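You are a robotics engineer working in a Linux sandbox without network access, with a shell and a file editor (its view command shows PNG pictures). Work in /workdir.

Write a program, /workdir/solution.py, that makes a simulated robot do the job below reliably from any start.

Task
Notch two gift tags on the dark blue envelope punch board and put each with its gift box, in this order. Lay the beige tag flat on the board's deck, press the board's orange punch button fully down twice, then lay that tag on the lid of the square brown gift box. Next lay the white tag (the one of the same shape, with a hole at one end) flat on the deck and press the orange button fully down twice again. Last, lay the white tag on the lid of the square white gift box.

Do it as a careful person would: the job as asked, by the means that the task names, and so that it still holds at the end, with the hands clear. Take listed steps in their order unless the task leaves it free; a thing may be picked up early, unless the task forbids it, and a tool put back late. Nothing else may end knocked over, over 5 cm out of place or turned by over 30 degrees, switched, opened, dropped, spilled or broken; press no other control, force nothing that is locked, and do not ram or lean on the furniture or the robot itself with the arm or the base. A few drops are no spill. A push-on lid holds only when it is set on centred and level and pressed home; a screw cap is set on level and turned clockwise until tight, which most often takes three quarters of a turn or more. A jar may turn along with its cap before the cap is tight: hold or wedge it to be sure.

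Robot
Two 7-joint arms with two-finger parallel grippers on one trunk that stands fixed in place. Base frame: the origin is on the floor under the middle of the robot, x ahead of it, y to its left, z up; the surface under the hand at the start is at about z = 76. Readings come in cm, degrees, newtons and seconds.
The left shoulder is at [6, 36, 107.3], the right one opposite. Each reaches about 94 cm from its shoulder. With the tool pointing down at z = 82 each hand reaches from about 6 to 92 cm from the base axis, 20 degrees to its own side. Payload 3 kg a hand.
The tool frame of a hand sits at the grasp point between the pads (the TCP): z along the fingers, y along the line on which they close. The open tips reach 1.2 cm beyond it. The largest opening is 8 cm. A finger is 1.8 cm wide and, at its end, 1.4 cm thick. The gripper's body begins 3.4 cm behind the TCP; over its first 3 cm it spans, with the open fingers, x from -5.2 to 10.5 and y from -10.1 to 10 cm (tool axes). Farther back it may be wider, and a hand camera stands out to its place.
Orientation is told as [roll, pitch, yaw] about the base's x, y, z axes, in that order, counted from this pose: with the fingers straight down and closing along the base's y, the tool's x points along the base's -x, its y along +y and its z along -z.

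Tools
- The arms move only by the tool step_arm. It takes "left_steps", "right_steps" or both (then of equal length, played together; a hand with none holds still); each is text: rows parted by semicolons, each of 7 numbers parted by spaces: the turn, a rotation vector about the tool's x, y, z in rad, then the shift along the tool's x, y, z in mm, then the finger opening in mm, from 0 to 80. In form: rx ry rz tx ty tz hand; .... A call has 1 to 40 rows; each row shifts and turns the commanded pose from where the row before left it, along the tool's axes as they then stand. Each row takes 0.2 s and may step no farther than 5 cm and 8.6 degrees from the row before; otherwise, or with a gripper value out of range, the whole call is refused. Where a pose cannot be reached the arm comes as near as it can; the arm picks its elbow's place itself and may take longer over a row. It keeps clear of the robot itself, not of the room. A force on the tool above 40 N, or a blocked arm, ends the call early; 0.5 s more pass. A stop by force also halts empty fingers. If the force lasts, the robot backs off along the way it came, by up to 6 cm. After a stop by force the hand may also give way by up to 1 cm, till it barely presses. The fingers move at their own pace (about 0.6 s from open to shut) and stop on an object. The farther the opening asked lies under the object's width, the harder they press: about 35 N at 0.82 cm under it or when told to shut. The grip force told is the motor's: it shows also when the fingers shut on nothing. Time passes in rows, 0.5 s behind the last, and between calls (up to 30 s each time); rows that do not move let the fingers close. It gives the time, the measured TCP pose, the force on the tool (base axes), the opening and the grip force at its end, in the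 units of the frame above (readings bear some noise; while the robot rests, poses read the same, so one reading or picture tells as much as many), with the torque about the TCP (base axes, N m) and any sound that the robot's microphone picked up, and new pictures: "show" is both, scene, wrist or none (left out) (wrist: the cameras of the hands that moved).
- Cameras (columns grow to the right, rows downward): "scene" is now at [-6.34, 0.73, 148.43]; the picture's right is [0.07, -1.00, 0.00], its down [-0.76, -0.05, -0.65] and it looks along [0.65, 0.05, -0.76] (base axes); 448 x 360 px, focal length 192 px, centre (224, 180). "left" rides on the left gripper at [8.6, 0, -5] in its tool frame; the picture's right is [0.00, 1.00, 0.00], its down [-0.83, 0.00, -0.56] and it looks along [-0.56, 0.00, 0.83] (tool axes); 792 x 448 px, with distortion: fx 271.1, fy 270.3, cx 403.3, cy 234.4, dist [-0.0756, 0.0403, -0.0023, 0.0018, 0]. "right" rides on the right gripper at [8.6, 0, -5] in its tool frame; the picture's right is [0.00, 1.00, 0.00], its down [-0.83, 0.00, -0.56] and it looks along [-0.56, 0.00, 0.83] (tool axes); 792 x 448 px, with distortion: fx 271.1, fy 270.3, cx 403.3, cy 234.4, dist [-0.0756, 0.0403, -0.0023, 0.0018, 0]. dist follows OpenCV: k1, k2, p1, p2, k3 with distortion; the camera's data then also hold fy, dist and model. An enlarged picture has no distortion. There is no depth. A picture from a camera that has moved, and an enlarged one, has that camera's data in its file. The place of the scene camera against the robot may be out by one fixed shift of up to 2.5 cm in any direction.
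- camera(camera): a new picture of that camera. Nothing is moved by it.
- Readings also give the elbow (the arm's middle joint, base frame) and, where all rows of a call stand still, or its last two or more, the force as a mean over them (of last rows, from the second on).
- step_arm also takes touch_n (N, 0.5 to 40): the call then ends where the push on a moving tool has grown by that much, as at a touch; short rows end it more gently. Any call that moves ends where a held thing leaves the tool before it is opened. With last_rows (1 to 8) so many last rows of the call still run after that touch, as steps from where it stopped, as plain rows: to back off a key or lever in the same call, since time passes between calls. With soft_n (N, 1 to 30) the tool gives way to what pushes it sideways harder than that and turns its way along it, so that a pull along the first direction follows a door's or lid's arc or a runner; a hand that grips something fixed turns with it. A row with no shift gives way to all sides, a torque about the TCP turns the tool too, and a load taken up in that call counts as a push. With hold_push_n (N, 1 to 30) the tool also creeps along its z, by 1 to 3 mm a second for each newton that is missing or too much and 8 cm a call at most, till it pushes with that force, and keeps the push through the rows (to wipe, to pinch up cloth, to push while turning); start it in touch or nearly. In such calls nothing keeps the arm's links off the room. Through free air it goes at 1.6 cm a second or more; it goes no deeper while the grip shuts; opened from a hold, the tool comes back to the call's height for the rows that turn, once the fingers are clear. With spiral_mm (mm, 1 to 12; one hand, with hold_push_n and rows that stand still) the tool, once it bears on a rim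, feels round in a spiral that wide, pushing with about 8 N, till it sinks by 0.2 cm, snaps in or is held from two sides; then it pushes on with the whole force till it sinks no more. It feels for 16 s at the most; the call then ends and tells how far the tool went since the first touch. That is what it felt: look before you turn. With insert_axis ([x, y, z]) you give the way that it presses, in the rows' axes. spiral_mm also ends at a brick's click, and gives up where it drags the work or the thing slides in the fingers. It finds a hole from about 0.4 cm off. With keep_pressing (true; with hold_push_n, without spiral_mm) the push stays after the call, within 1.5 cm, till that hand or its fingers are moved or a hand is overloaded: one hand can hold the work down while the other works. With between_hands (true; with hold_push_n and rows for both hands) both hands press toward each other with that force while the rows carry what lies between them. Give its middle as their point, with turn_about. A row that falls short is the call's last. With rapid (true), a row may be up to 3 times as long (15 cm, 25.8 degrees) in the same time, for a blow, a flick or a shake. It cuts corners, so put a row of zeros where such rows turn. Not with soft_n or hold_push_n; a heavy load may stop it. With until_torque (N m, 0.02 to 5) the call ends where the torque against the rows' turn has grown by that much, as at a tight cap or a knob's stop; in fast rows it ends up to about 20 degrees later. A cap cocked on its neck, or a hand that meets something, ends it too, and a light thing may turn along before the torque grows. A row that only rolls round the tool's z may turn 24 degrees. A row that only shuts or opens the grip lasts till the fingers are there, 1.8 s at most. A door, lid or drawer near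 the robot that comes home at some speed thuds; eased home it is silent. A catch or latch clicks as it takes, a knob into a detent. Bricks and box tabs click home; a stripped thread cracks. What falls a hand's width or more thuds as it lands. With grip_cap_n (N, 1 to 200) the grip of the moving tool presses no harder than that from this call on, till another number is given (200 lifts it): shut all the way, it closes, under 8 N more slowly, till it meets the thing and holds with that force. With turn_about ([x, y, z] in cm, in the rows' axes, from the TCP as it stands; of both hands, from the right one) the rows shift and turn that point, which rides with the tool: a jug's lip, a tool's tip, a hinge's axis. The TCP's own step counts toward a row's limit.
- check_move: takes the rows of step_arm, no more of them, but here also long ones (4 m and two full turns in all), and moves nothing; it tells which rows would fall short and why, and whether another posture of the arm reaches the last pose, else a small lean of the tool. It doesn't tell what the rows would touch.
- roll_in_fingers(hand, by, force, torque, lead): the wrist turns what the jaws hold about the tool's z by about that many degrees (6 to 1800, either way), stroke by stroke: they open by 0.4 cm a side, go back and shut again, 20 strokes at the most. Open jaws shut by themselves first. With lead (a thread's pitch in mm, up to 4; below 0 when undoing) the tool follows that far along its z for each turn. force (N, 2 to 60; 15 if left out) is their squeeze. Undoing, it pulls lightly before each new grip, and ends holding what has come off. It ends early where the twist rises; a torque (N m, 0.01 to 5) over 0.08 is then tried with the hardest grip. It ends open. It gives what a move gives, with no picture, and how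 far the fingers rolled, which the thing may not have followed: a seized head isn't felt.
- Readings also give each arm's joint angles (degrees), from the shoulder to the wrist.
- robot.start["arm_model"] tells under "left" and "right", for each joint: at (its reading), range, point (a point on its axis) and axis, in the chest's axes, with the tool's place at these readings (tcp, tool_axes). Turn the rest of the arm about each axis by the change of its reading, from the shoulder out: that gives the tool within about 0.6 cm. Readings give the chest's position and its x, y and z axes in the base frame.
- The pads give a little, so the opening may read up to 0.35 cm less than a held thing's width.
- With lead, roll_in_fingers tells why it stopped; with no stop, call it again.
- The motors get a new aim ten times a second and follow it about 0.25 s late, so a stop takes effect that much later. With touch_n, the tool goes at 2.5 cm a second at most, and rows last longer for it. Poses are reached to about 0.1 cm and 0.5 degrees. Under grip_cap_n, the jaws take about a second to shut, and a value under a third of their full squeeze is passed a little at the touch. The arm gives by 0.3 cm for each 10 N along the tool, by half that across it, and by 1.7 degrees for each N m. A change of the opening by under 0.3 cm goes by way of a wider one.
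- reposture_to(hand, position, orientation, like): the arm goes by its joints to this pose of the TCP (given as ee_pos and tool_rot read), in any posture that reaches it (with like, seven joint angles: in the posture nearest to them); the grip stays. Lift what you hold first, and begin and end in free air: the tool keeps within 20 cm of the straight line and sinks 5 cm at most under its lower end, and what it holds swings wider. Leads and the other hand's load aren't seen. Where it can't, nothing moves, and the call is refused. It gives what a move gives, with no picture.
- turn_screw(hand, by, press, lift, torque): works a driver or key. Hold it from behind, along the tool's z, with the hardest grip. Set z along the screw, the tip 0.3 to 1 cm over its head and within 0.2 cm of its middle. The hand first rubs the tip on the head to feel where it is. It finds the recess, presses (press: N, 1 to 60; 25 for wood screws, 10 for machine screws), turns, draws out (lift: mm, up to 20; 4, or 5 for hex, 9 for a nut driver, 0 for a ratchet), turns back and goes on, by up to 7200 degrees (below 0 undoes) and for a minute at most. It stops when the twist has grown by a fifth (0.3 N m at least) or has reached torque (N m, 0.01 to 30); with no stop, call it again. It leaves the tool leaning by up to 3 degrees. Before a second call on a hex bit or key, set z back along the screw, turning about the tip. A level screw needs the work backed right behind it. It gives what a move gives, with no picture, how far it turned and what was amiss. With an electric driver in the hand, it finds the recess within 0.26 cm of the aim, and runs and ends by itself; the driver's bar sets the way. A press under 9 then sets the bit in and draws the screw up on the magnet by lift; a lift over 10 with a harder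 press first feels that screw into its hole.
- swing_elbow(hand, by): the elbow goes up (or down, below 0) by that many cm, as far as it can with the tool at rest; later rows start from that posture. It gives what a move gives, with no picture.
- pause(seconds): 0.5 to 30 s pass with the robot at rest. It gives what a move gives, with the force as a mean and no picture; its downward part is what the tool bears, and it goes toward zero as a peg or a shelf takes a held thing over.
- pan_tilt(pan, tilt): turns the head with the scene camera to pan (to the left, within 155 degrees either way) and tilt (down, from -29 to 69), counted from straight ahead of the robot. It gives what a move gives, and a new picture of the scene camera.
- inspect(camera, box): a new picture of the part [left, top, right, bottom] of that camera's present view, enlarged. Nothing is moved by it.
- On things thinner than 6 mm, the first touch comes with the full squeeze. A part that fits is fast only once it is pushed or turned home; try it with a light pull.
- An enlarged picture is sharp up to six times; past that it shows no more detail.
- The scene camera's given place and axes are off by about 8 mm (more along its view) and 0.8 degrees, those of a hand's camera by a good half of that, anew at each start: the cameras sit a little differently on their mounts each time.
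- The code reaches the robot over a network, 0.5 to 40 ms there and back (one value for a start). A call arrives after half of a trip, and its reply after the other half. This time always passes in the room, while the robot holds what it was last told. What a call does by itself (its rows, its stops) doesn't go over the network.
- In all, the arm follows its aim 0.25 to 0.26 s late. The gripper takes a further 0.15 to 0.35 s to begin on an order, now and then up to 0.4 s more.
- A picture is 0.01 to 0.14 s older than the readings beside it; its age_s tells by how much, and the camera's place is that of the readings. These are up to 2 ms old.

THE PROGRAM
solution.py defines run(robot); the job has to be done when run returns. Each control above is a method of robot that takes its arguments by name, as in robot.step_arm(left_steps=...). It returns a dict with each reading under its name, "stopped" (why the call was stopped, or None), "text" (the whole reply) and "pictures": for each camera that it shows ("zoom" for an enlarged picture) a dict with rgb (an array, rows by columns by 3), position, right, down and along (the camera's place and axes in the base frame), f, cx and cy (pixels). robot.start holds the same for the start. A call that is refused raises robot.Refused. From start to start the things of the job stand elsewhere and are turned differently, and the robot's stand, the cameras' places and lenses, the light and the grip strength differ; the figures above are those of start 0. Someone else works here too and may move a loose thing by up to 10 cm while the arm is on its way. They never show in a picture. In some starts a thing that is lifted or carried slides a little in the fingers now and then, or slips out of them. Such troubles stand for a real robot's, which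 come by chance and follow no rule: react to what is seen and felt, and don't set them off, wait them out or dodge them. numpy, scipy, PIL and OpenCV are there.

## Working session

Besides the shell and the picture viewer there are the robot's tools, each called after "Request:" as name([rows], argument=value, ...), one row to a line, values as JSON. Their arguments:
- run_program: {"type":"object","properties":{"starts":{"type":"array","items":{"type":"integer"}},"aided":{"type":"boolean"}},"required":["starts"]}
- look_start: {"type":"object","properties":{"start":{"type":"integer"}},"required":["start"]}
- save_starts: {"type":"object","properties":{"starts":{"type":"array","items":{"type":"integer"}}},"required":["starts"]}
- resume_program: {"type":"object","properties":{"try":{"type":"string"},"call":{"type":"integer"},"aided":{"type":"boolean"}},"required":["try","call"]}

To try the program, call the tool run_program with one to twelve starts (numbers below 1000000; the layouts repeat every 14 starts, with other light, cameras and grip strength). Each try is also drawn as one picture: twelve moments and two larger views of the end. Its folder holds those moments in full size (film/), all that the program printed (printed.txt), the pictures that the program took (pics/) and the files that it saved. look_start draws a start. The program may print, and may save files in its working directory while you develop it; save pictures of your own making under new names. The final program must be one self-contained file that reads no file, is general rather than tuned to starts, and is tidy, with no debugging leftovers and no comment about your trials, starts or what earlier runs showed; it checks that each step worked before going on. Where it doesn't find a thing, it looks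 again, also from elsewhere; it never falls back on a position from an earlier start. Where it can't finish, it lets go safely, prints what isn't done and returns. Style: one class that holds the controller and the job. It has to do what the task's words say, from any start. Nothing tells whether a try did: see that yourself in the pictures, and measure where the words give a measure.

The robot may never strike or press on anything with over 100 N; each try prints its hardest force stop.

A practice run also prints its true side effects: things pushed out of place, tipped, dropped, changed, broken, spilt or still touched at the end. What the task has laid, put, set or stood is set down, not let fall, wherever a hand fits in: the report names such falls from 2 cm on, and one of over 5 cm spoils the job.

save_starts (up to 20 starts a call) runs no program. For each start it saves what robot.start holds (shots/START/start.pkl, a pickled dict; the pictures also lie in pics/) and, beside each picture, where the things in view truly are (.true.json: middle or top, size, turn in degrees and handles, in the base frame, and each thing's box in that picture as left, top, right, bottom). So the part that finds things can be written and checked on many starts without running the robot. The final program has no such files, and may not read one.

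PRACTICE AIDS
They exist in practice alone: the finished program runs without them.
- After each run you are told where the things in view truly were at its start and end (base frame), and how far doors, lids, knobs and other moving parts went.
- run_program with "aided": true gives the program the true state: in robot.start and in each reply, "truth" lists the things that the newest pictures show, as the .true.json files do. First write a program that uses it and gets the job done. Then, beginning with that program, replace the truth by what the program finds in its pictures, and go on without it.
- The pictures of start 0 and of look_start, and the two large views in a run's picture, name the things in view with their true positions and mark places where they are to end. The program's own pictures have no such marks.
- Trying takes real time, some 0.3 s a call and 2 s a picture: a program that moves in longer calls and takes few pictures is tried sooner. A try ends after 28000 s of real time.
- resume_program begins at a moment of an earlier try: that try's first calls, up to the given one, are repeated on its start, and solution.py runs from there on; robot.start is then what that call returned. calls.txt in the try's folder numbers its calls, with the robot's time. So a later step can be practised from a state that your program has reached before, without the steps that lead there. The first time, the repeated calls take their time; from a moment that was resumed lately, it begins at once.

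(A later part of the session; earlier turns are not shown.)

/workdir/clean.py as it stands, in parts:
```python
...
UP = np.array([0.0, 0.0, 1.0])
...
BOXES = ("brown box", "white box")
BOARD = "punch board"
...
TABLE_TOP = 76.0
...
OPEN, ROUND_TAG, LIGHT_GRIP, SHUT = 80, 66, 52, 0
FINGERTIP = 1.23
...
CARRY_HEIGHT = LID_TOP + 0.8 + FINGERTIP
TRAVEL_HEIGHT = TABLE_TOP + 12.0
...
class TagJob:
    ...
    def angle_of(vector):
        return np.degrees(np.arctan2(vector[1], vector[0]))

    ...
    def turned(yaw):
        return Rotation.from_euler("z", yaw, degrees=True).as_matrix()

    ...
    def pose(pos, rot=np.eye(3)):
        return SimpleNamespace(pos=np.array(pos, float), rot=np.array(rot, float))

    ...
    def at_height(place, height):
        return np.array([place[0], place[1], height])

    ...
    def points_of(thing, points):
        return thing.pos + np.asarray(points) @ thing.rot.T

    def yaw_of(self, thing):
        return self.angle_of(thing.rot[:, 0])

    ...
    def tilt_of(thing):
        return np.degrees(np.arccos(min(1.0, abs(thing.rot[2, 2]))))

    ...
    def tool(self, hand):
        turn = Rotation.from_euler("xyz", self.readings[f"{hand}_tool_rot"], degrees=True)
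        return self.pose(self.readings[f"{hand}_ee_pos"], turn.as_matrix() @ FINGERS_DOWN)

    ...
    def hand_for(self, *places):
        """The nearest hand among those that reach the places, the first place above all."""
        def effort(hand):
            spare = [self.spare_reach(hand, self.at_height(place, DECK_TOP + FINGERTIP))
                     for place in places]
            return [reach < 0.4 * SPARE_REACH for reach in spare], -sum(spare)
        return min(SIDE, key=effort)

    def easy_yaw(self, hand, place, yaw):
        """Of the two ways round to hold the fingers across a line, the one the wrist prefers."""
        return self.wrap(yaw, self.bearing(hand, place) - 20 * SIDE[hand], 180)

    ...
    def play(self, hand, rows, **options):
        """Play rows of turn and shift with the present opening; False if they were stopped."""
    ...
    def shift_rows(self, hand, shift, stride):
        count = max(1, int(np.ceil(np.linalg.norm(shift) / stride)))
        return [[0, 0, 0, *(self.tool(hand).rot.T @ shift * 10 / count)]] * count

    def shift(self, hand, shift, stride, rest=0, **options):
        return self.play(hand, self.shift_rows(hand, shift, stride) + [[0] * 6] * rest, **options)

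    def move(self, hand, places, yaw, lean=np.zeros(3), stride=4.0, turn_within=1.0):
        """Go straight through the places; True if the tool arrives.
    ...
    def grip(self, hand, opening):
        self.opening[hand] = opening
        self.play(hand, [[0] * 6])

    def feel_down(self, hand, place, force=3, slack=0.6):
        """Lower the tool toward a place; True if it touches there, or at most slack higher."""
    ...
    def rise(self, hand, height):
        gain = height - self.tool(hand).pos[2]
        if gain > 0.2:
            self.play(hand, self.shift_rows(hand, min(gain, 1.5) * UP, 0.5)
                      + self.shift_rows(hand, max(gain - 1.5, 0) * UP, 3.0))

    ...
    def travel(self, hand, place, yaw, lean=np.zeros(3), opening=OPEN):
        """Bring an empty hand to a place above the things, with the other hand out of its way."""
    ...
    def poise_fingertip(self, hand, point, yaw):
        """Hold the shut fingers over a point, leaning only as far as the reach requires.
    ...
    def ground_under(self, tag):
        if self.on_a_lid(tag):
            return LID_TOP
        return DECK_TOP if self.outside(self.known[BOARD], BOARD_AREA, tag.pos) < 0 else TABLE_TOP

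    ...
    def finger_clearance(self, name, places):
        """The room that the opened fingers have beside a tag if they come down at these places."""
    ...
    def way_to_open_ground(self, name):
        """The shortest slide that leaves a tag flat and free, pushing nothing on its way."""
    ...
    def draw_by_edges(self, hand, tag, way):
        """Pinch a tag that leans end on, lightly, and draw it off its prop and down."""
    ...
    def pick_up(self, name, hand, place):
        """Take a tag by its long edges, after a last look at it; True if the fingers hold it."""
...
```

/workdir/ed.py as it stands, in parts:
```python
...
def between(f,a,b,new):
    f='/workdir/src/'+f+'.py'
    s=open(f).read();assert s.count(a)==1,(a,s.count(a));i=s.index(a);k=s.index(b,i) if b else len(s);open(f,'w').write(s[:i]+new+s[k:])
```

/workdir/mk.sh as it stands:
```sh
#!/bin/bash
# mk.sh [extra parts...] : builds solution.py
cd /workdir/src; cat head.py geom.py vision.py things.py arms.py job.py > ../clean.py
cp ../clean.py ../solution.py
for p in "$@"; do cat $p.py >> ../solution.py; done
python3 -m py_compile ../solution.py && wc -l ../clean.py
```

```bash
cd /workdir && cat src/job.py
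```

```text
    # ------------------------------------------------------------ finding things

    def overviews(self):
        """Views of the whole table, each from another place."""
        for place in VIEWPOINTS:
            for hand in ("right", "left"):
                self.travel(hand, self.mirrored(hand, place), 0.0)
                yield self.look(hand)

    def tell_tags_apart(self, view, tags):
        """Name the two likeliest tags by their colour; False if they aren't told apart."""
        pair = sorted(tags, key=lambda tag: -tag.score)[:2]
        whiteness = [self.whiteness(view, tag) for tag in pair]
        if len(pair) < 2 or abs(whiteness[1] - whiteness[0]) < 0.1:
            return False
        self.known.update(zip(TAGS, pair if whiteness[0] < whiteness[1] else pair[::-1]))
        return True

    def guesses(self, name):
        """Where a thing may be: where it was last, then wherever overviews suggest."""
        if name in self.known:
            yield self.known[name]
        for view in self.overviews():
            if name not in TAGS:
                yield from self.find(name, view, self.pose(TABLE_MIDDLE), TABLE_REACH)[:2]
                continue
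            tags = self.find_tags(view, self.pose(TABLE_MIDDLE), TABLE_REACH, leaning=True)
            rest = [tag for tag in tags if not self.coincide(tag, self.other_tag(name))]
            if len(rest) < len(tags):
                yield from rest[:2]
            elif self.tell_tags_apart(view, tags):
                yield self.known[name]

    def look_at(self, name, thing, hand):
        """A view of a thing from close by; for a tag, with the fingers lined up to take it."""
        bearing = self.bearing(hand, thing.pos)
        if name == BOARD:
            place, yaw = thing.pos - 14 * self.heading(bearing) + 18.5 * UP, bearing
        elif name in BOXES:
            place, yaw = thing.pos + 14 * UP, self.wrap(self.yaw_of(thing), 0, 90)
        else:
            place = thing.pos + self.at_height(8 * thing.rot[:, 2], 14)
            yaw = self.easy_yaw(hand, thing.pos, self.yaw_of(thing))
        place += min(0.0, self.spare_reach(hand, place) - SPARE_REACH) * self.heading(bearing)
        self.travel(hand, place, yaw)
        return self.look(hand)

    def locate(self, name, *next_places):
        """Measure a thing from close by, with the hand that is best placed to move it on."""
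        for thing in self.guesses(name):
            for _ in range(3):
                view = self.look_at(name, thing, self.hand_for(thing.pos, *next_places))
                found = self.find(name, view, thing, 14.0)
                if not found:
                    break
                settled, thing = self.apart(found[0].pos, thing.pos) < 3.0, found[0]
                if settled:
                    self.known[name] = thing
                    return
        raise RuntimeError(f"the {name} was not found")

    def take_stock(self):
        """Find all things of the job."""
        table = self.pose(TABLE_MIDDLE)
        for view in self.overviews():
            if self.tell_tags_apart(view, self.find_tags(view, table, TABLE_REACH)):
                break
        else:
            raise RuntimeError("a beige and a white tag were not found")
        for name in (*BOXES, BOARD):
            self.known.update(zip([name], self.find(name, view, table, TABLE_REACH)))
            self.locate(name)

    # ------------------------------------------------------------------ planning

    def deck_spot(self):
        """The point of the deck nearest to its middle that both hands reach from above."""
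        offsets = self.patch(3.0, 7.0, 0.1).reshape(-1, 3)
        spots = self.points_of(self.known[BOARD], DECK_MIDDLE + offsets)
        spare = np.min([self.spare_reach(hand, spots + FINGERTIP * UP) for hand in SIDE], axis=0)
        cost = np.abs(offsets) @ (3, 1, 0) + 50 * np.maximum(SPARE_REACH - spare, 0)
        return spots[cost.argmin()]

    def spot_on(self, target):
        if target == BOARD:
            return self.deck_spot()
        return self.at_height(self.known[target].pos, LID_TOP)

    def yaw_on(self, target, hand):
        """The yaw that lays a tag along the deck, or square on a lid."""
        if target == BOARD:
            return self.easy_yaw(hand, self.known[BOARD].pos, self.yaw_of(self.known[BOARD]) + 90)
        return self.wrap(self.yaw_of(self.known[target]), 0, 90)

    def gap_to_boxes(self, points):
        return np.minimum(*(self.outside(self.known[box], LID_AREA, points) for box in BOXES))

    def on_a_lid(self, tag):
        return tag.pos[2] > LID_TOP - 0.7 and self.gap_to_boxes(tag.pos) < 0.3

    def ground_under(self, tag):
        if self.on_a_lid(tag):
            return LID_TOP
        return DECK_TOP if self.outside(self.known[BOARD], BOARD_AREA, tag.pos) < 0 else TABLE_TOP

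    def lies_on(self, name, target):
        tag, thing = self.known[name], self.known[target]
        if target in BOXES:
            return self.on_a_lid(tag) and self.apart(tag.pos, thing.pos) < 1.5
        return (self.tilt_of(tag) < 4 and abs(tag.pos[2] - TAG_THICKNESS - DECK_TOP) < 0.7
                and self.outside(thing, DECK_AREA, self.rim_of(tag)).max() < 0.3)

    def clearance(self, tag, points, wide_points):
        """The gap between points at a tag's level and the board and boxes where they are higher.

        Against the boxes, the wide points are taken instead.
        """
        board = self.known[BOARD]
        gaps = [self.outside(board, PUNCH_AREA, points), self.gap_to_boxes(wide_points)]
        if self.ground_under(tag) < DECK_TOP or self.tilt_of(tag) > 4:
            gaps.append(self.outside(board, BOARD_AREA, points))
        return np.min([gap.min(axis=-1) for gap in gaps], axis=0)

    def finger_clearance(self, name, places):
        """The room that the opened fingers have beside a tag if they come down at these places."""
        tag, other = self.known[name], self.other_tag(name)
        corners = self.patch(1, 1, 0.25).reshape(-1, 3)
        tips, fingers = (places[..., None, :] + corners * (FINGER_HALF_WIDTH, span, 0)
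                         @ self.turned(self.yaw_of(tag)).T
                         for span in (FINGER_SPAN_AT_TIP, FINGER_SPAN_AT_LID))
        room = self.clearance(tag, tips, fingers)
        if self.outside(other, TAG_AREA, self.rim_of(tag)).min() < -0.5:
            return room
        return np.minimum(room, self.outside(other, TAG_AREA, tips).min(axis=-1))

    def grasp_place(self, name, hand):
        """Where to take a tag, as near to its middle as there is room; None if there is none."""
        tag = self.known[name]
        free = (self.tilt_of(tag) < 4 and self.gap_to_boxes(self.rim_of(tag)).min() > 0.2
                and self.spare_reach(hand, tag.pos) > 0.3 * SPARE_REACH)
        for along in (0.0, -0.8, 0.8, -1.6, 1.6):
            place = self.at_height(self.points_of(tag, (along, 0, 0)),
                                   self.ground_under(tag) + FINGERTIP)
            if self.on_a_lid(tag) or free and self.finger_clearance(name, place) > 0.15:
                return place
        return None

    def way_to_open_ground(self, name):
        """The shortest slide that leaves a tag flat and free, pushing nothing on its way."""
        tag, board = self.known[name], self.known[BOARD]
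        if self.ground_under(tag) == DECK_TOP and self.tilt_of(tag) < 4:
            return (self.deck_spot() - tag.pos) * (1, 1, 0)
        rim, ways = self.rim_of(tag), self.patch(12, 12, 1.0).reshape(-1, 3)
        ways = ways[np.linalg.norm(ways, axis=1) > 2.5]
        passing = [rim + share * ways[:, None] for share in np.linspace(0.1, 1, 10)]
        gaps = np.array([self.clearance(tag, points, points) for points in passing])
        pushes = np.maximum(min(self.clearance(tag, rim, rim), 0.8) - gaps, 0).max(axis=0)
        room = np.min([gaps[-1], self.finger_clearance(name, tag.pos + ways),
                       -self.outside(board, OPEN_GROUND, passing[-1]).max(axis=-1)], axis=0)
        cost = np.linalg.norm(ways, axis=1) + 30 * pushes + 5 * np.maximum(2.5 - room, 0)
        return ways[cost.argmin()]

    def crowding(self, name, places):
        """How hard it would be to take a tag up again from each of these places; 0 is easy."""
        board = self.known[BOARD]
        by_boxes = 7.5 - self.gap_to_boxes(places)
        by_tag = 6.0 - self.outside(self.other_tag(name), TAG_AREA, places)
        by_clutter = np.minimum(7.5 + self.outside(board, OPEN_GROUND, places),
                                self.outside(board, LANE_TO_DECK, places))
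        return 2 * np.clip(by_boxes, 0, 3) + 2 * np.clip(by_clutter, 0, 3) + np.clip(by_tag, 0, 2)

    def route(self, name, start, end, yaw):
        """The places to carry a tag through: over open ground, and onto a box end first."""
        if self.apart(start, end) < 5.0:
            return [self.at_height(end, CARRY_HEIGHT)]
        entry = end - 12.0 * self.heading(yaw) * (self.gap_to_boxes(end) < 0)
        grid = self.points_of(self.known[BOARD], self.patch(16, 40, 4.0).reshape(-1, 3) - (26, 0, 0))
        stops = np.vstack([start, entry, grid])
        shares = np.linspace(0.02, 0.98, 25)[:, None, None, None]
        crowding = self.crowding(name, stops[:, None] + shares * (stops - stops[:, None]))
        legs = self.apart(stops[:, None], stops) * (1 + crowding.mean(axis=0))
        first, second = np.unravel_index((legs[0][:, None] + legs + legs[1]).argmin(), legs.shape)
        return [self.at_height(place, CARRY_HEIGHT) for place in (*stops[[first, second]], entry, end)]

    # ------------------------------------------------------------- handling tags

    def draw_by_edges(self, hand, tag, way):
        """Pinch a tag that leans end on, lightly, and draw it off its prop and down."""
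        along = np.clip(4.5 - 2.0 / abs(tag.rot[2, 0]), 0.0, 2.2) * -np.sign(tag.rot[2, 0])
        place = self.points_of(tag, (along, 0, 0)) + (FINGERTIP - 1.1) * UP
        yaw = self.easy_yaw(hand, place, self.angle_of(tag.rot[:, 1]) + 90)
        self.travel(hand, place + 12 * UP, yaw, opening=ROUND_TAG + 6)
        self.move(hand, self.at_height(place, CARRY_HEIGHT + 1.0), yaw)
        self.shift(hand, place - self.tool(hand).pos, 0.15, touch_n=2)
        self.grip(hand, LIGHT_GRIP)
        end = self.at_height(place + way, TABLE_TOP + FINGERTIP + 0.3)
        self.shift(hand, end - self.tool(hand).pos, 0.4, touch_n=12)
        self.grip(hand, ROUND_TAG)

    def draw_by_fingertip(self, hand, tag, way):
        """Draw a tag along under a fingertip: by its middle, or by its foot if it is tilted."""
        if self.tilt_of(tag) > 4:
            downhill = -tag.rot[2] * (1, 1, 0)
            point = self.points_of(tag, downhill / np.abs(downhill / (4.4, 2.6, 1)).max())
            point, facing = self.at_height(point, TABLE_TOP), -tag.rot[:, 2]
        else:
            point = self.at_height(tag.pos, self.ground_under(tag))
            facing = min((self.known[box].pos - point for box in BOXES), key=np.linalg.norm)
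        place = self.poise_fingertip(hand, point, self.easy_yaw(hand, point, self.angle_of(facing)))
        if self.feel_down(hand, place, 2, slack=1.2 + 2.0 * np.sin(np.radians(self.tilt_of(tag)))):
            self.play(hand, [[0] * 6] * 4 + self.shift_rows(hand, way, 0.2), hold_push_n=4)

    def slide_free(self, name):
        """Bring a tag that can't be taken as it lies to open ground."""
        tag, way = self.known[name], self.way_to_open_ground(name)
        hand = self.hand_for(tag.pos, tag.pos + way)
        if abs(tag.rot[2, 0]) > 0.3 and abs(tag.rot[2, 1]) < 0.35:
            self.draw_by_edges(hand, tag, way)
        else:
            self.draw_by_fingertip(hand, tag, way)
        self.rise(hand, TRAVEL_HEIGHT)
        self.known[name] = self.pose(self.at_height(tag.pos + 0.8 * way, TABLE_TOP),
                                     self.turned(self.yaw_of(tag)))

    def pick_up(self, name, hand, place):
        """Take a tag by its long edges, after a last look at it; True if the fingers hold it."""
        tag = self.known[name]
        yaw = self.easy_yaw(hand, place, self.yaw_of(tag))
        self.travel(hand, place + 12 * UP, yaw, opening=ROUND_TAG)
        self.move(hand, self.at_height(place, max(CARRY_HEIGHT, place[2] + 3.0)), yaw)
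        view = self.look(hand)
        seen = self.fit_tag(view, tag)
        if not self.is_tag(view, seen) or self.apart(seen.pos, tag.pos) > 0.8:
            return False
        place = place + (seen.pos - tag.pos) * (1, 1, 0)
        self.move(hand, self.at_height(place, self.tool(hand).pos[2]),
                  self.wrap(self.yaw_of(seen), yaw, 180))
        if not self.feel_down(hand, place):
            return False
        self.grip(hand, SHUT)
        if not self.holds_tag(hand):
            self.release(hand)
            return False
        tool = self.tool(hand)
        self.grasp_offset = (seen.pos - tool.pos) @ tool.rot[:, 0]
        return True

    def held_tag(self, hand):
        tool = self.tool(hand)
        return self.pose(self.points_of(tool, (self.grasp_offset, 0, FINGERTIP - TAG_THICKNESS)),
                         tool.rot @ FINGERS_DOWN)

    def release(self, hand):
        self.grip(hand, ROUND_TAG)
        self.rise(hand, TRAVEL_HEIGHT)

    def carry(self, name, hand, spot, yaw):
        """Carry the held tag just above the boxes; True if it arrives over the spot, still held.

        A tag that slips out is expected a little way back along the route.
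        """
        start = self.tool(hand).pos
        route = self.route(name, start, spot + self.grasp_offset * self.heading(yaw), yaw)
        self.rise(hand, CARRY_HEIGHT)
        arrived = self.holds_tag(hand) and self.move(hand, route, yaw, stride=3.0, turn_within=0.8)
        tag = self.known[name] = self.held_tag(hand)
        if not self.holds_tag(hand):
            trail = np.vstack([np.linspace(a, b, int(self.apart(a, b)) + 1)
                               for a, b in zip([start, *route], route)])
            fallen = trail[max(0, self.apart(trail, tag.pos).argmin() - 5)]
            tag.pos = self.at_height(fallen, DECK_TOP)
        return arrived and self.holds_tag(hand)

    def set_down(self, name, hand, spot, yaw):
        """Carry the held tag to a spot, lower it till the fingers touch there, and let it go."""
        if not self.carry(name, hand, spot, yaw):
            return False
        place = spot + self.grasp_offset * self.heading(yaw) + FINGERTIP * UP
        touched = self.feel_down(hand, place)
        self.known[name] = self.held_tag(hand)
        if not (touched and self.holds_tag(hand)):
            return False
        self.release(hand)
        return True

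    def sight_lid(self, name, hand, box):
        """Bring the held tag over a box and check that its lid is still there."""
        yaw = self.yaw_on(box, hand)
        if not self.carry(name, hand, self.spot_on(box) + 2 * self.heading(yaw), yaw):
            return False
        lid = self.find_lid_under(self.look(hand), self.known[name], self.known[box])
        return lid is not None and self.apart(lid.pos, self.known[box].pos) < 1.0

    def deliver(self, name, hand, target):
        """Set the held tag down on its target; True if it got there.

        A hand that can't reach the target leaves the tag on the deck for the other hand. If the
        target isn't where it was, the tag is put back and the target is looked for anew.
        """
        tag = self.held_tag(hand)
        home, home_yaw = self.at_height(tag.pos, self.ground_under(tag)), self.attitude(hand)[0]
        stop = target if self.spare_reach(hand, self.spot_on(target)) > 0 else BOARD
        if (stop == BOARD or self.sight_lid(name, hand, stop)) and self.set_down(
                name, hand, self.spot_on(stop), self.yaw_on(stop, hand)):
            return stop == target
        if self.holds_tag(hand):
            self.set_down(name, hand, home, home_yaw)
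            self.let_go(hand)
            self.locate(stop)
        return False

    def let_go(self, hand):
        """Lower a tag that is still held onto whatever is under it, and open the fingers."""
        if self.holds_tag(hand):
            self.feel_down(hand, self.at_height(self.tool(hand).pos, TABLE_TOP + FINGERTIP))
            self.release(hand)

    def lay(self, name, target):
        """Set a tag down on the deck or on a lid, trying until it is seen to lie there."""
        delivered, missed_at = False, None
        for _ in range(16):
            self.locate(name, self.spot_on(target))
            if delivered and self.lies_on(name, target):
                return
            tag = self.known[name]
            hand = self.hand_for(tag.pos, self.spot_on(target))
            place = self.grasp_place(name, hand)
            stuck = missed_at is not None and self.apart(missed_at, tag.pos) < 2.5
            delivered, missed_at = False, None
            if place is None or stuck and not self.on_a_lid(tag):
                self.slide_free(name)
            elif self.pick_up(name, hand, place):
                delivered = self.deliver(name, hand, target)
            else:
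                missed_at = tag.pos
        raise RuntimeError(f"the {name} could not be laid on the {target}")

    # ------------------------------------------------------------------- the job

    def press_once(self, hand, place):
        """Press the button to its stop and let it up again; True if it went all its way."""
        if not self.feel_down(hand, place, force=2):
            return False
        top = self.tool(hand).pos
        down = -UP - 0.15 * self.heading(self.bearing(hand, place))
        pushed, bottomed = 0.0, False
        for step in (1.2,) + (0.25,) * 8:
            self.shift(hand, step * down, 0.3, rest=2)
            pushed += step
            bottomed = self.readings[f"{hand}_force"][2] > BUTTON_STOP_FORCE
            if bottomed:
                break
        travel = top[2] - self.tool(hand).pos[2]
        self.shift(hand, 1.2 * UP - pushed * down, 0.6, rest=1)
        return bottomed and travel > 0.75 * BUTTON_TRAVEL

    def press_twice(self):
        presses = 0
        for _ in range(3):
            top = self.at_height(self.known[BOARD].pos, BUTTON_TOP)
            hand = self.hand_for(top)
            place = self.poise_fingertip(hand, top, self.bearing(hand, top))
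            while presses < 2 and self.press_once(hand, place):
                presses += 1
            if presses == 2:
                return
            self.locate(BOARD)
        raise RuntimeError("the punch button did not go fully down twice")

    def notch(self, name, box):
        """Press twice with the tag on the deck, as seen before and after."""
        for _ in range(3):
            self.lay(name, BOARD)
            self.locate(BOARD)
            if self.lies_on(name, BOARD):
                self.press_twice()
                self.locate(name, self.spot_on(box))
                if self.lies_on(name, BOARD):
                    return
        raise RuntimeError(f"the {name} did not stay on the deck")

    def check_still_on(self, name, box):
        self.locate(name, self.spot_on(box))
        if not self.lies_on(name, box):
            self.lay(name, box)

    def do(self):
        steps = []
        for name, box in zip(TAGS, BOXES):
            steps += [(f"notch the {name}", self.notch, name, box),
                      (f"lay the {name} on the {box}", self.lay, name, box)]
        steps.append((f"check the {TAGS[0]} once more", self.check_still_on, TAGS[0], BOXES[0]))
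        try:
            self.take_stock()
            while steps:
                _, action, name, box = steps[0]
                action(name, box)
                steps.pop(0)
            print("Both tags are notched and lie on their boxes.")
        except (RuntimeError, self.robot.Refused) as reason:
            print(f"Stopped: {reason}. Not done: {'; '.join(step[0] for step in steps)}.")
        for hand in SIDE:
            self.let_go(hand)
        for hand in SIDE:
            self.park(hand)


def run(robot):
    TagJob(robot).do()
```

```bash
cd /workdir && cat src/debug.py src/debug_run.py src/ids.py src/cases.py src/drops.py ed.py tf.sh show.py; ls; ls runs 2>/dev/null | tail -5
```

```text
# ---- test wrapper (never part of the final program)
import pickle, sys, traceback
np.set_printoptions(precision=2, suppress=True, linewidth=200)
DROPS = {}
class Traced(TagJob):
    def __init__(s, robot):
        super().__init__(robot); s.log = []; s.out = open('trace.txt', 'w'); s.depth = 0; s.truth = {}; s.notes = []
        cam = robot.camera
    def say(s, *a):
        print('%6.1f' % s.readings['t'], '  ' * s.depth, *a, file=s.out); s.out.flush()
    def show(s, v):
        if isinstance(v, SimpleNamespace) and hasattr(v, 'pos'):
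            return f'<{v.pos} y{s.yaw_of(v):.0f} t{s.tilt_of(v):.0f} ' + ' '.join(f'{k[:3]}{getattr(v, k):.2f}' for k in ('support', 'seen', 'eyelet') if hasattr(v, k)) + '>'
        if isinstance(v, SimpleNamespace): return 'view'
        if isinstance(v, (list, tuple)): return '[' + ', '.join(s.show(x) for x in v[:4]) + ']'
        if isinstance(v, float): return '%.2f' % v
        return str(v)
    def play(s, hand, rows, **k):
        ok = super().play(hand, rows, **k); r = s.readings
        extra = [l[:90] for l in r['text'].split('\n') if not l.startswith(('left_', 'right_', 't:', 'chest', 'head', 'left joints', 'right joints', 'stopped', 'stops so'))]
        s.say('.', hand[0], len(rows), r[hand + '_ee_pos'], r[hand + '_tool_rot'], 'F', r[hand + '_force'], 'w', r[hand + '_width'], np.round(r[hand + '_joint angles']).astype(int)[2:], k or '', (r['stopped'] or '').split(':')[-1][:50] if not ok else '', extra or '')
        if not ok and 'as much as was asked' not in r['stopped']: s.notes.append('%.0f %s' % (r['t'], r['stopped'].split('):')[-1][:32]))
        if len(s.notes) < 25 and any('reach' in l or 'meet' in l for l in extra): s.notes.append('%.0f %s' % (r['t'], extra[0][:50]))
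        return ok
    def look(s, hand):
        real = s.robot; got = {}
        class Cam:
            def camera(_, camera): got.update(real.camera(camera=camera)); return got
        s.robot = Cam()
        try: view = super().look(hand)
        finally: s.robot = real
        truth = got.get('truth', [])
        s.log.append(dict(name='look', t=s.readings['t'], hand=hand, pic=got['pictures'][hand], truth=truth, pos=view.tool.pos, rot=view.tool.rot, width=s.width(hand), known=pickle.loads(pickle.dumps(s.known)), cal=dict(s.camera_error)))
        s.say('LOOK', len(s.log) - 1, [(t['centre'], t['yaw'], t['tilt']) for t in truth if t['name'] == 'chipboard tag'])
        return view
def wrap_method(name, note=False):
    def method(s, *a, **k):
        s.say(name, *[s.show(x) for x in a]); s.depth += 1
        if note: s.notes.append('%.0f %s' % (s.readings['t'], name))
        try: r = getattr(super(Traced, s), name)(*a, **k)
        finally: s.depth -= 1
        if r is not None: s.say('=>', name, s.show(r))
        if r is False and name in ('pick_up', 'sight_lid', 'press_once', 'set_down', 'lies_on') or name == 'find' and not r: s.notes.append('%.0f no-%s' % (s.readings['t'], name))
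        return r
    setattr(Traced, name, method)
for n in 'find locate lay pick_up deliver set_down sight_lid find_lid_under press_once lies_on grasp_place way_to_open_ground'.split(): wrap_method(n)
wrap_method('slide_free', True); wrap_method('unwind', True); wrap_method('draw_by_edges', True)
Tester = Traced
def run(robot):
    job = Tester(robot)
    try: job.do()
    except Exception: traceback.print_exc(file=sys.stdout)
    print('t', job.readings['t'], 'looks', len(job.log), job.notes)
    pickle.dump(job.log, open('log.pkl', 'wb'))
IDS = {(60, 32, 100): 0, (54, 28, 107): 1, (54, 32, 103): 2, (63, 25, 107): 3, (65, 18, 107): 4, (51, 14, 102): 5, (66, 19, 99): 6, (53, 21, 102): 7, (56, 24, 108): 8, (64, 16, 99): 9, (66, 22, 101): 10, (53, 22, 108): 11, (59, 15, 105): 12, (63, 25, 99): 13}
W, B, O = 'white box', 'brown box', 'white tag'
CASES = {0: [(W, -5.5, 0, 0), (W, -4.3, 0.5, 10), (B, -6.5, 0, -15), (B, -5.0, 3.5, 30)],
         5: [(B, -6.2, 1, 0), (W, -5.0, 2.5, 20), (BOARD, -17, 1, 20), (B, -4.6, 0, 50)]}
class Dropper(Traced):
    def move(s, hand, places, yaw, lean=np.zeros(3), stride=4.0, turn_within=1.0):
        if s.drop and s.holds_tag(hand) and turn_within < 1:
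            ref, dx, dy, dyaw = s.drop; s.drop = None
            t = s.known[ref]
            at = s.points_of(t, (dx, dy, 0)) if ref == BOARD else t.pos + (dx, dy, 0)
            route = s.route('beige tag', s.tool(hand).pos, at, 0)
            yaw = s.easy_yaw(hand, at, dyaw) if abs(dyaw) > 45 else dyaw
            super().move(hand, route, yaw, stride=3)
            if s.holds_tag(hand):
                s.say('INJECT', ref, dx, dy, dyaw); s.grip(hand, 66)
                on = (t.pos - at) * (1, 1, 0); on /= np.linalg.norm(on) + 1e-6
                return super().move(hand, s.tool(hand).pos + 4 * on + 0.5 * UP, yaw)
            return False
        return super().move(hand, places, yaw, lean, stride, turn_within)
    def slide_free(s, name):
        if sum('slide_free' in n for n in s.notes) >= 4: raise RuntimeError('slides fail')
        return super().slide_free(name)
    def do(s):
        s.drop = None
        me = min(IDS, key=lambda k: np.linalg.norm(np.subtract(k, s.robot.start['left_ee_pos'])))
        s.take_stock()
        for case in CASES[IDS[me]]:
            s.drop = case; s.notes = []; t0 = s.readings['t']; n0 = len(s.log)
            try: s.lay('beige tag', case[0] if case[0] in BOXES else BOARD); res = 'ok'
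            except RuntimeError as e: res = str(e)
            tr = [(t['centre'], t['yaw'], t['tilt']) for e in s.log[n0:] for t in e['truth'] if t['name'] == 'chipboard tag' and t['tilt'] > 1]
            print(case, res, 'looks', n0, len(s.log), '%.0fs' % (s.readings['t'] - t0), tr[:1], s.notes)
            if res != "ok": break
        s.notes = []
        for hand in SIDE: s.let_go(hand); s.park(hand)
Tester = Dropper
def sub(f,a,b):
    f='/workdir/src/'+f+'.py'
    s=open(f).read(); assert s.count(a)==1,(f,a,s.count(a)); open(f,'w').write(s.replace(a,b))
def between(f,a,b,new):
    f='/workdir/src/'+f+'.py'
    s=open(f).read();assert s.count(a)==1,(a,s.count(a));i=s.index(a);k=s.index(b,i) if b else len(s);open(f,'w').write(s[:i]+new+s[k:])
#!/bin/bash
# tf.sh run from to [pattern]
awk -v a=$2 -v b=$3 '$1>=a && $1<=b' runs/$1/trace.txt | grep -E "${4:-.}" | sed 's/  */ /g; s/the force on the tool changed by as much as was a/TOUCH/' | cut -c1-175
# show.py run idx... : logged pictures with true tag outlines
from tv import *
L=pickle.load(open(f'runs/{sys.argv[1]}/log.pkl','rb'))
ims=[np.clip(L[int(i)]['pic']['rgb'][::-1,::-1]*1.3,0,255).astype(np.uint8) for i in sys.argv[2:]]
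sheet(ims,2,'v/a.png',sys.argv[2:])
__pycache__
a.txt
aided.py
b.txt
base.py
clean.py
col.pkl
data.py
ed.py
gt.pkl
gt.py
kin.py
mk.sh
mont.py
pics
runs
shots
show.py
solution.py
src
src_v1
start0
t1.py
t10.py
t11.py
t12.py
t13.py
t14.py
t15.py
t16.py
t17.py
t2.py
t3.py
t4.py
t5.py
t6.py
t7.py
t8.py
t9.py
tf.sh
tools_dump.py
tr.py
tv.py
v
010_start0
010_start4
011_start0
012_start0
012_start5
```

```bash
cd /workdir && cp -r src src_v2 && cat > /tmp/e.py <<'EOF'
import sys; sys.path.insert(0,'/workdir')
from ed import *
between('job','    def draw_by_edges(self, hand, tag, way):','    def pick_up(self','''    def draw_by_edges(self, name, hand, way):
        """Pinch a tag that leans end on, lightly, and draw it down; False if there is no room."""
        tag = self.known[name]
        slope = tag.rot[2, 0]
        along = np.linspace(np.clip(4.5 - 2.0 / abs(slope), 0.0, 2.2), 3.2, 6) * -np.sign(slope)
        points = tag.pos + np.outer(along, tag.rot[:, 0])
        points = points[self.finger_clearance(name, points) > 0.1]
        if not len(points):
            return False
        place = self.at_height(points[0], max(points[0][2] - 1.1, TABLE_TOP + 0.1) + FINGERTIP)
        yaw = self.easy_yaw(hand, place, self.angle_of(tag.rot[:, 1]) + 90)
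        self.travel(hand, place + 12 * UP, yaw, opening=ROUND_TAG + 6)
        self.move(hand, self.at_height(place, CARRY_HEIGHT + 1.0), yaw)
        self.shift(hand, place - self.tool(hand).pos, 0.15, touch_n=2)
        if self.tool(hand).pos[2] > place[2] + 0.8:
            return False
        self.grip(hand, LIGHT_GRIP)
        end = self.at_height(place + way, TABLE_TOP + FINGERTIP + 0.3)
        self.shift(hand, end - self.tool(hand).pos, 0.4, touch_n=12)
        self.grip(hand, ROUND_TAG)
        return True

    def draw_by_fingertip(self, name, hand, way):
        """Draw a tag along under a fingertip, set the nearer to its foot the steeper it leans."""
        tag = self.known[name]
        tilt = self.tilt_of(tag)
        if tilt > 4:
            downhill, limits = -tag.rot[2] * (1, 1, 0), (4.4, 2.6, 1) if tilt > 16 else (2.8, 1.6, 1)
            point = self.points_of(tag, downhill / np.abs(downhill / limits).max())
            point, facing = self.at_height(point, TABLE_TOP), -tag.rot[:, 2]
        else:
            point = self.at_height(tag.pos, self.ground_under(tag))
            facing = min((self.known[box].pos - point for box in BOXES), key=np.linalg.norm)
        place = self.poise_fingertip(hand, point, self.easy_yaw(hand, point, self.angle_of(facing)))
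        if self.feel_down(hand, place, 2, slack=1.2 + 2.0 * np.sin(np.radians(tilt))):
            self.play(hand, [[0] * 6] * 4 + self.shift_rows(hand, way, 0.2), hold_push_n=4)

    def slide_free(self, name):
        """Bring a tag that can't be taken as it lies to open ground."""
        tag, way = self.known[name], self.way_to_open_ground(name)
        hand = self.hand_for(tag.pos, tag.pos + way)
        end_on = abs(tag.rot[2, 0]) > 0.3 and abs(tag.rot[2, 1]) < 0.35
        if not (end_on and self.draw_by_edges(name, hand, way)):
            self.draw_by_fingertip(name, hand, way)
        self.rise(hand, TRAVEL_HEIGHT)
        self.known[name] = self.pose(self.at_height(tag.pos + 0.8 * way, TABLE_TOP),
                                     self.turned(self.yaw_of(tag)))

''')
EOF
python3 /tmp/e.py && cat > src/cases.py <<'EOF'
W, B, O = 'white box', 'brown box', 'white tag'
CASES = {0: [(BOARD, -17, 1, 20), (B, -5.0, 3.5, 30), (BOARD, -15.5, 3, -10), (W, -4.6, 2.0, -25)],
         5: [(BOARD, -17, 1, 20), (BOARD, -16, -2, 60), (B, -4.6, 0, 50), (B, -5.0, 3.5, 30)]}
EOF
./mk.sh debug ids cases drops debug_run
```

```text
1055 ../clean.py
```

Request:
run_program(starts=[0,5], aided=true)

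```text
start 0: the program ran to its end; ended at 445 s after 196 calls; force stops 1, the hardest at 40 N; side effects: none; picture: runs/013_start0/film.png
truly, at the start (base frame, cm): chipboard tag middle [54.1, 9.9, 76.1], turned 116.0 degrees; punch board deck top [74.0, 0.3, 77.2], turned -90.0 degrees; orange punch button middle [82.5, -1.7, 79.1], slid to -0.0 (shut 0.0, open 0.8); brown gift box lid top [55.0, -14.0, 79.7], turned -90.0 degrees; chipboard tag middle [55.1, 22.4, 76.1], turned -168.0 degrees; white gift box lid top [55.0, -27.0, 79.7], turned -90.0 degrees; card square middle [70.4, 33.5, 76.3]; gift box lid middle [55.0, -27.0, 78.9], turned -90.0 degrees; gift box middle [55.0, -27.0, 77.7], turned -90.0 degrees; craft mat middle [78.1, 31.5, 76.1], turned -86.0 degrees; gift box lid middle [55.0, -14.0, 78.9], turned -90.0 degrees; circle punch lever middle [69.7, -32.6, 80.2], turned to -0.0 degrees (shut 0.0, open 7.0); gift box middle [55.0, -14.0, 77.7], turned -90.0 degrees; ruler middle [79.0, 45.5, 76.1], turned 2.0 degrees; card square middle [84.4, 35.1, 76.3]; kitchen scale tare button middle [66.8, 57.9, 77.9], slid to -0.0 (shut 0.0, open 0.2)
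truly, at the end (base frame, cm): chipboard tag middle [54.8, -27.0, 79.8], turned 0.0 degrees; punch board deck top [74.0, 0.3, 77.2], turned -90.0 degrees; orange punch button middle [82.5, -1.7, 79.1], slid to -0.0 (shut 0.0, open 0.8); brown gift box lid top [55.1, -14.0, 79.7], turned -90.0 degrees; chipboard tag middle [55.1, 22.4, 76.1], turned -168.0 degrees; white gift box lid top [55.1, -26.9, 79.7], turned -90.0 degrees; gift box lid middle [55.1, -26.9, 78.9], turned -90.0 degrees; gift box middle [55.0, -27.0, 77.7], turned -90.0 degrees; card square middle [50.0, 55.0, 76.0]; gift box lid middle [55.1, -14.0, 78.9], turned -90.0 degrees; gift box middle [55.0, -14.0, 77.7], turned -90.0 degrees; circle punch lever middle [69.7, -32.6, 80.2], turned to -0.0 degrees (shut 0.0, open 7.0); heart punch lever middle [70.4, -43.5, 80.3], turned to -0.0 degrees (shut 0.0, open 7.0); circle punch middle [70.3, -32.5, 77.5], turned -86.0 degrees; card square middle [70.4, 33.5, 76.3]; heart punch middle [70.8, -43.5, 77.5], turned -95.0 degrees
truly, parts that move: orange punch button slides from 0 (shut) to 8 (open) mm: -0 at the start, -0 to -0 on the way, -0 at the end; circle punch lever turns from 0 (shut) to 7 (open) degrees: -0 at the start, -0 to -0 on the way, -0 at the end; kitchen scale tare button slides from 0 (shut) to 2 (open) mm: -0 at the start, -0 to -0 on the way, -0 at the end; heart punch lever turns from 0 (shut) to 7 (open) degrees: -0 at the start, -0 to -0 on the way, -0 at the end; flower embosser lever turns from 0 (shut) to 7 (open) degrees: -0 at the start, -0 to -0 on the way, -0 at the end
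('punch board', -17, 1, 20) ok looks 4 13 121s [([65.7, -0.7, 77.0], -160.0, 11)] ['46 no-set_down', '58 slide_free', '77  the force on the tool passed it', '84 slide_free']
('brown box', -5.0, 3.5, 30) ok looks 13 21 81s [] ['162 no-sight_lid', '168 slide_free']
('punch board', -15.5, 3, -10) ok looks 21 31 145s [([66.9, 1.3, 77.2], 170.0, 14)] ['241 no-set_down', '244 slide_free', '278 slide_free', '306 slide_free']
('white box', -4.6, 2.0, -25) ok looks 31 38 72s [([49.1, -24.7, 78.6], -24.0, 30)] ['390 no-sight_lid', '392 slide_free', '392 draw_by_edges']
t 444.7 looks 38 []

start 5: the program ran to its end; ended at 406 s after 157 calls; force stops 0; side effects: gift tag doesn't lie flat; picture: runs/013_start5/film.png
truly, at the start (base frame, cm): chipboard tag middle [51.2, -1.4, 76.1], turned -79.0 degrees; punch board deck top [74.0, 0.3, 77.2], turned -90.0 degrees; orange punch button middle [82.5, -1.7, 79.1], slid to -0.0 (shut 0.0, open 0.8); brown gift box lid top [55.0, -14.0, 79.7], turned -90.0 degrees; chipboard tag middle [60.2, 7.2, 76.1], turned 112.0 degrees; white gift box lid top [55.0, -27.0, 79.7], turned -90.0 degrees; gift box lid middle [55.0, -27.0, 78.9], turned -90.0 degrees; gift box middle [55.0, -27.0, 77.7], turned -90.0 degrees; circle punch lever middle [69.7, -32.6, 80.2], turned to -0.0 degrees (shut 0.0, open 7.0); gift box lid middle [55.0, -14.0, 78.9], turned -90.0 degrees; gift box middle [55.0, -14.0, 77.7], turned -90.0 degrees; heart punch lever middle [70.4, -43.4, 80.3], turned to -0.0 degrees (shut 0.0, open 7.0); circle punch middle [70.4, -32.5, 77.5], turned -86.0 degrees; heart punch middle [70.9, -43.5, 77.5], turned -95.0 degrees; flower embosser lever middle [71.3, -55.1, 80.8], turned to -0.0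 degrees (shut 0.0, open 7.0); card square middle [70.4, 33.6, 76.3]
truly, at the end (base frame, cm): chipboard tag middle [48.5, -13.6, 78.1], turned -118.0 degrees; punch board deck top [74.0, 0.3, 77.2], turned -90.0 degrees; orange punch button middle [82.4, -1.7, 79.1], slid to -0.0 (shut 0.0, open 0.8); brown gift box lid top [55.3, -13.9, 79.7], turned -90.0 degrees; chipboard tag middle [59.7, 8.4, 76.1], turned 108.0 degrees; white gift box lid top [55.0, -27.0, 79.7], turned -90.0 degrees; gift box lid middle [55.0, -27.0, 78.9], turned -90.0 degrees; gift box middle [55.0, -27.0, 77.7], turned -90.0 degrees; card square middle [50.0, 55.0, 76.0]; gift box lid middle [55.3, -13.9, 78.9], turned -90.0 degrees; gift box middle [55.2, -13.9, 77.7], turned -90.0 degrees; circle punch lever middle [69.7, -32.6, 80.2], turned to -0.0 degrees (shut 0.0, open 7.0); heart punch lever middle [70.4, -43.4, 80.3], turned to -0.0 degrees (shut 0.0, open 7.0); card square middle [70.4, 33.6, 76.3]; circle punch middle [70.4, -32.5, 77.5], turned -86.0 degrees; heart punch middle [70.9, -43.5, 77.5], turned -95.0 degrees
truly, parts that move: orange punch button slides from 0 (shut) to 8 (open) mm: -0 at the start, -0 to -0 on the way, -0 at the end; circle punch lever turns from 0 (shut) to 7 (open) degrees: -0 at the start, -0 to -0 on the way, -0 at the end; heart punch lever turns from 0 (shut) to 7 (open) degrees: -0 at the start, -0 to -0 on the way, -0 at the end; flower embosser lever turns from 0 (shut) to 7 (open) degrees: -0 at the start, -0 to -0 on the way, -0 at the end; kitchen scale tare button slides from 0 (shut) to 2 (open) mm: -0 at the start, -0 to -0 on the way, -0 at the end
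('punch board', -17, 1, 20) ok looks 4 14 144s [([65.4, -1.0, 76.9], -160.0, 10)] ['45 no-set_down', '47 slide_free', '81 slide_free', '111 slide_free']
('punch board', -16, -2, 60) ok looks 14 22 103s [([66.2, -4.1, 77.0], -119.0, 14)] ['186 no-set_down', '188 no-find', '210 slide_free']
('brown box', -4.6, 0, 50) slides fail looks 22 33 137s [([48.9, -13.9, 78.3], -123.0, 33)] ['290 no-sight_lid', '293 slide_free', '319 slide_free', '346 slide_free', '374 slide_free']
t 406.2 looks 33 []
```

```bash
cd /workdir && ./tf.sh 013_start0 55 125 "LOOK|touch_n|hold_push|=> (way|locate|find)|slide" | head -40; echo; ./tf.sh 013_start0 240 335 "LOOK|touch_n|hold_push|=> (way)|slide" | head -40
```

```text
 58.3 LOOK 7 [([65.7, -0.7, 77.0], -160.0, 11), ([55.1, 22.4, 76.1], -168.0, 0)]
 58.3 => find [<[65.73 -0.68 77.18] y-160 t11 sup0.93 see1.00 eye0.85>]
 58.3 slide_free beige tag
 58.3 => way_to_open_ground [-9. 0. 0.]
 70.7 . r 43 [62.78, -0.56, 77.88] [0.0, 0.0, -2.9] F [-1.1, -0.2, 0.6] w 0.0 [ 10 97 -12 38 42] {'touch_n': 2} TOUCH 
 77.1 . r 49 [57.86, -0.57, 77.22] [0.0, 0.0, -3.0] F [0.2, 0.0, 1.6] w 0.0 [ 10 108 -12 33 45] {'hold_push_n': 4} the force on the tool passed its limit at 40 N (t 
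 80.4 LOOK 8 [([63.5, -0.5, 76.7], -158.0, 8), ([55.1, 22.4, 76.1], -168.0, 0)]
 80.4 => find [<[63.35 -0.58 76.97] y-158 t8 sup0.92 see1.00 eye0.66>]
 84.3 LOOK 9 [([63.5, -0.5, 76.7], -158.0, 8), ([55.1, 22.4, 76.1], -168.0, 0)]
 84.3 => find [<[63.46 -0.41 76.9 ] y-158 t8 sup0.94 see1.00 eye0.89>]
 84.3 slide_free beige tag
 84.3 => way_to_open_ground [-7. 0. 0.]
 96.2 . r 43 [60.41, -0.36, 77.74] [-0.1, 0.0, -0.8] F [0.4, 0.3, 0.2] w 0.0 [ 10 102 -12 36 41] {'touch_n': 2} TOUCH 
 104.5 . r 39 [53.42, -0.23, 77.39] [-0.1, -0.1, -0.8] F [1.1, 0.3, 4.0] w 0.0 [ 10 116 -12 29 46] {'hold_push_n': 4} 
 108.7 LOOK 10 [([58.9, -0.2, 76.1], -157.0, 0), ([55.1, 22.4, 76.1], -168.0, 0)]
 108.7 => find [<[58.82 -0.22 76.17] y-158 t0 sup0.98 see1.00 eye0.68>]
 113.6 LOOK 11 [([58.9, -0.2, 76.1], -157.0, 0), ([55.1, 22.4, 76.1], -168.0, 0)]
 121.0 . r 37 [58.97, -0.2, 77.23] [0.0, 0.0, 22.1] F [-0.3, -0.6, 0.7] w 6.59 [ 12 105 -14 34 21] {'touch_n': 3} TOUCH 

 243.8 LOOK 23 [([66.9, 1.3, 77.2], 170.0, 14), ([55.1, 22.4, 76.1], -168.0, 0)]
 243.8 slide_free beige tag
 243.8 => way_to_open_ground [-10. 0. 0.]
 259.7 . l 44 [64.07, 1.08, 78.01] [-0.1, 0.0, 1.3] F [-0.7, 0.3, 1.4] w 0.0 [-6 95 7 39 28] {'touch_n': 2} TOUCH 
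 271.5 . l 54 [54.23, 0.82, 77.24] [0.0, -0.1, 1.2] F [4.3, 1.1, 4.5] w 0.0 [ -6 115 7 28 33] {'hold_push_n': 4} 
 275.3 LOOK 24 [([65.6, 1.3, 77.0], 172.0, 11), ([55.1, 22.4, 76.1], -168.0, 0)]
 278.3 LOOK 25 [([65.6, 1.3, 77.0], 172.0, 11), ([55.1, 22.4, 76.1], -168.0, 0)]
 278.3 slide_free beige tag
 278.3 => way_to_open_ground [-8. 0. 0.]
 289.4 . l 44 [62.62, 1.09, 77.86] [0.3, 0.0, 0.1] F [0.2, 0.1, 0.2] w 0.03 [-6 98 6 38 28] {'touch_n': 2} TOUCH 
 299.3 . l 44 [54.79, 1.14, 77.22] [0.0, -0.3, -0.2] F [4.6, 1.2, 4.9] w 0.03 [ -5 115 6 28 31] {'hold_push_n': 4} 
 303.0 LOOK 26 [([63.3, 1.2, 76.7], 172.0, 8), ([55.1, 22.4, 76.1], -168.0, 0)]
 306.3 LOOK 27 [([63.3, 1.2, 76.7], 172.0, 8), ([55.1, 22.4, 76.1], -168.0, 0)]
 306.3 slide_free beige tag
 306.3 => way_to_open_ground [-6. 0. 0.]
 317.2 . l 43 [60.52, 1.46, 77.76] [-0.1, -0.1, -6.9] F [0.1, 0.4, 0.1] w 0.01 [ -4 104 5 34 23] {'touch_n': 2} TOUCH 
 324.5 . l 34 [54.51, 1.61, 77.38] [-0.1, -0.2, -6.9] F [1.3, 0.1, 3.9] w 0.01 [ -4 116 4 28 26] {'hold_push_n': 4} 
 327.9 LOOK 28 [([59.2, 1.2, 76.1], 172.0, 0), ([55.1, 22.4, 76.1], -168.0, 0)]
 333.0 LOOK 29 [([59.2, 1.2, 76.1], 172.0, 0), ([55.1, 22.4, 76.1], -168.0, 0)]
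```

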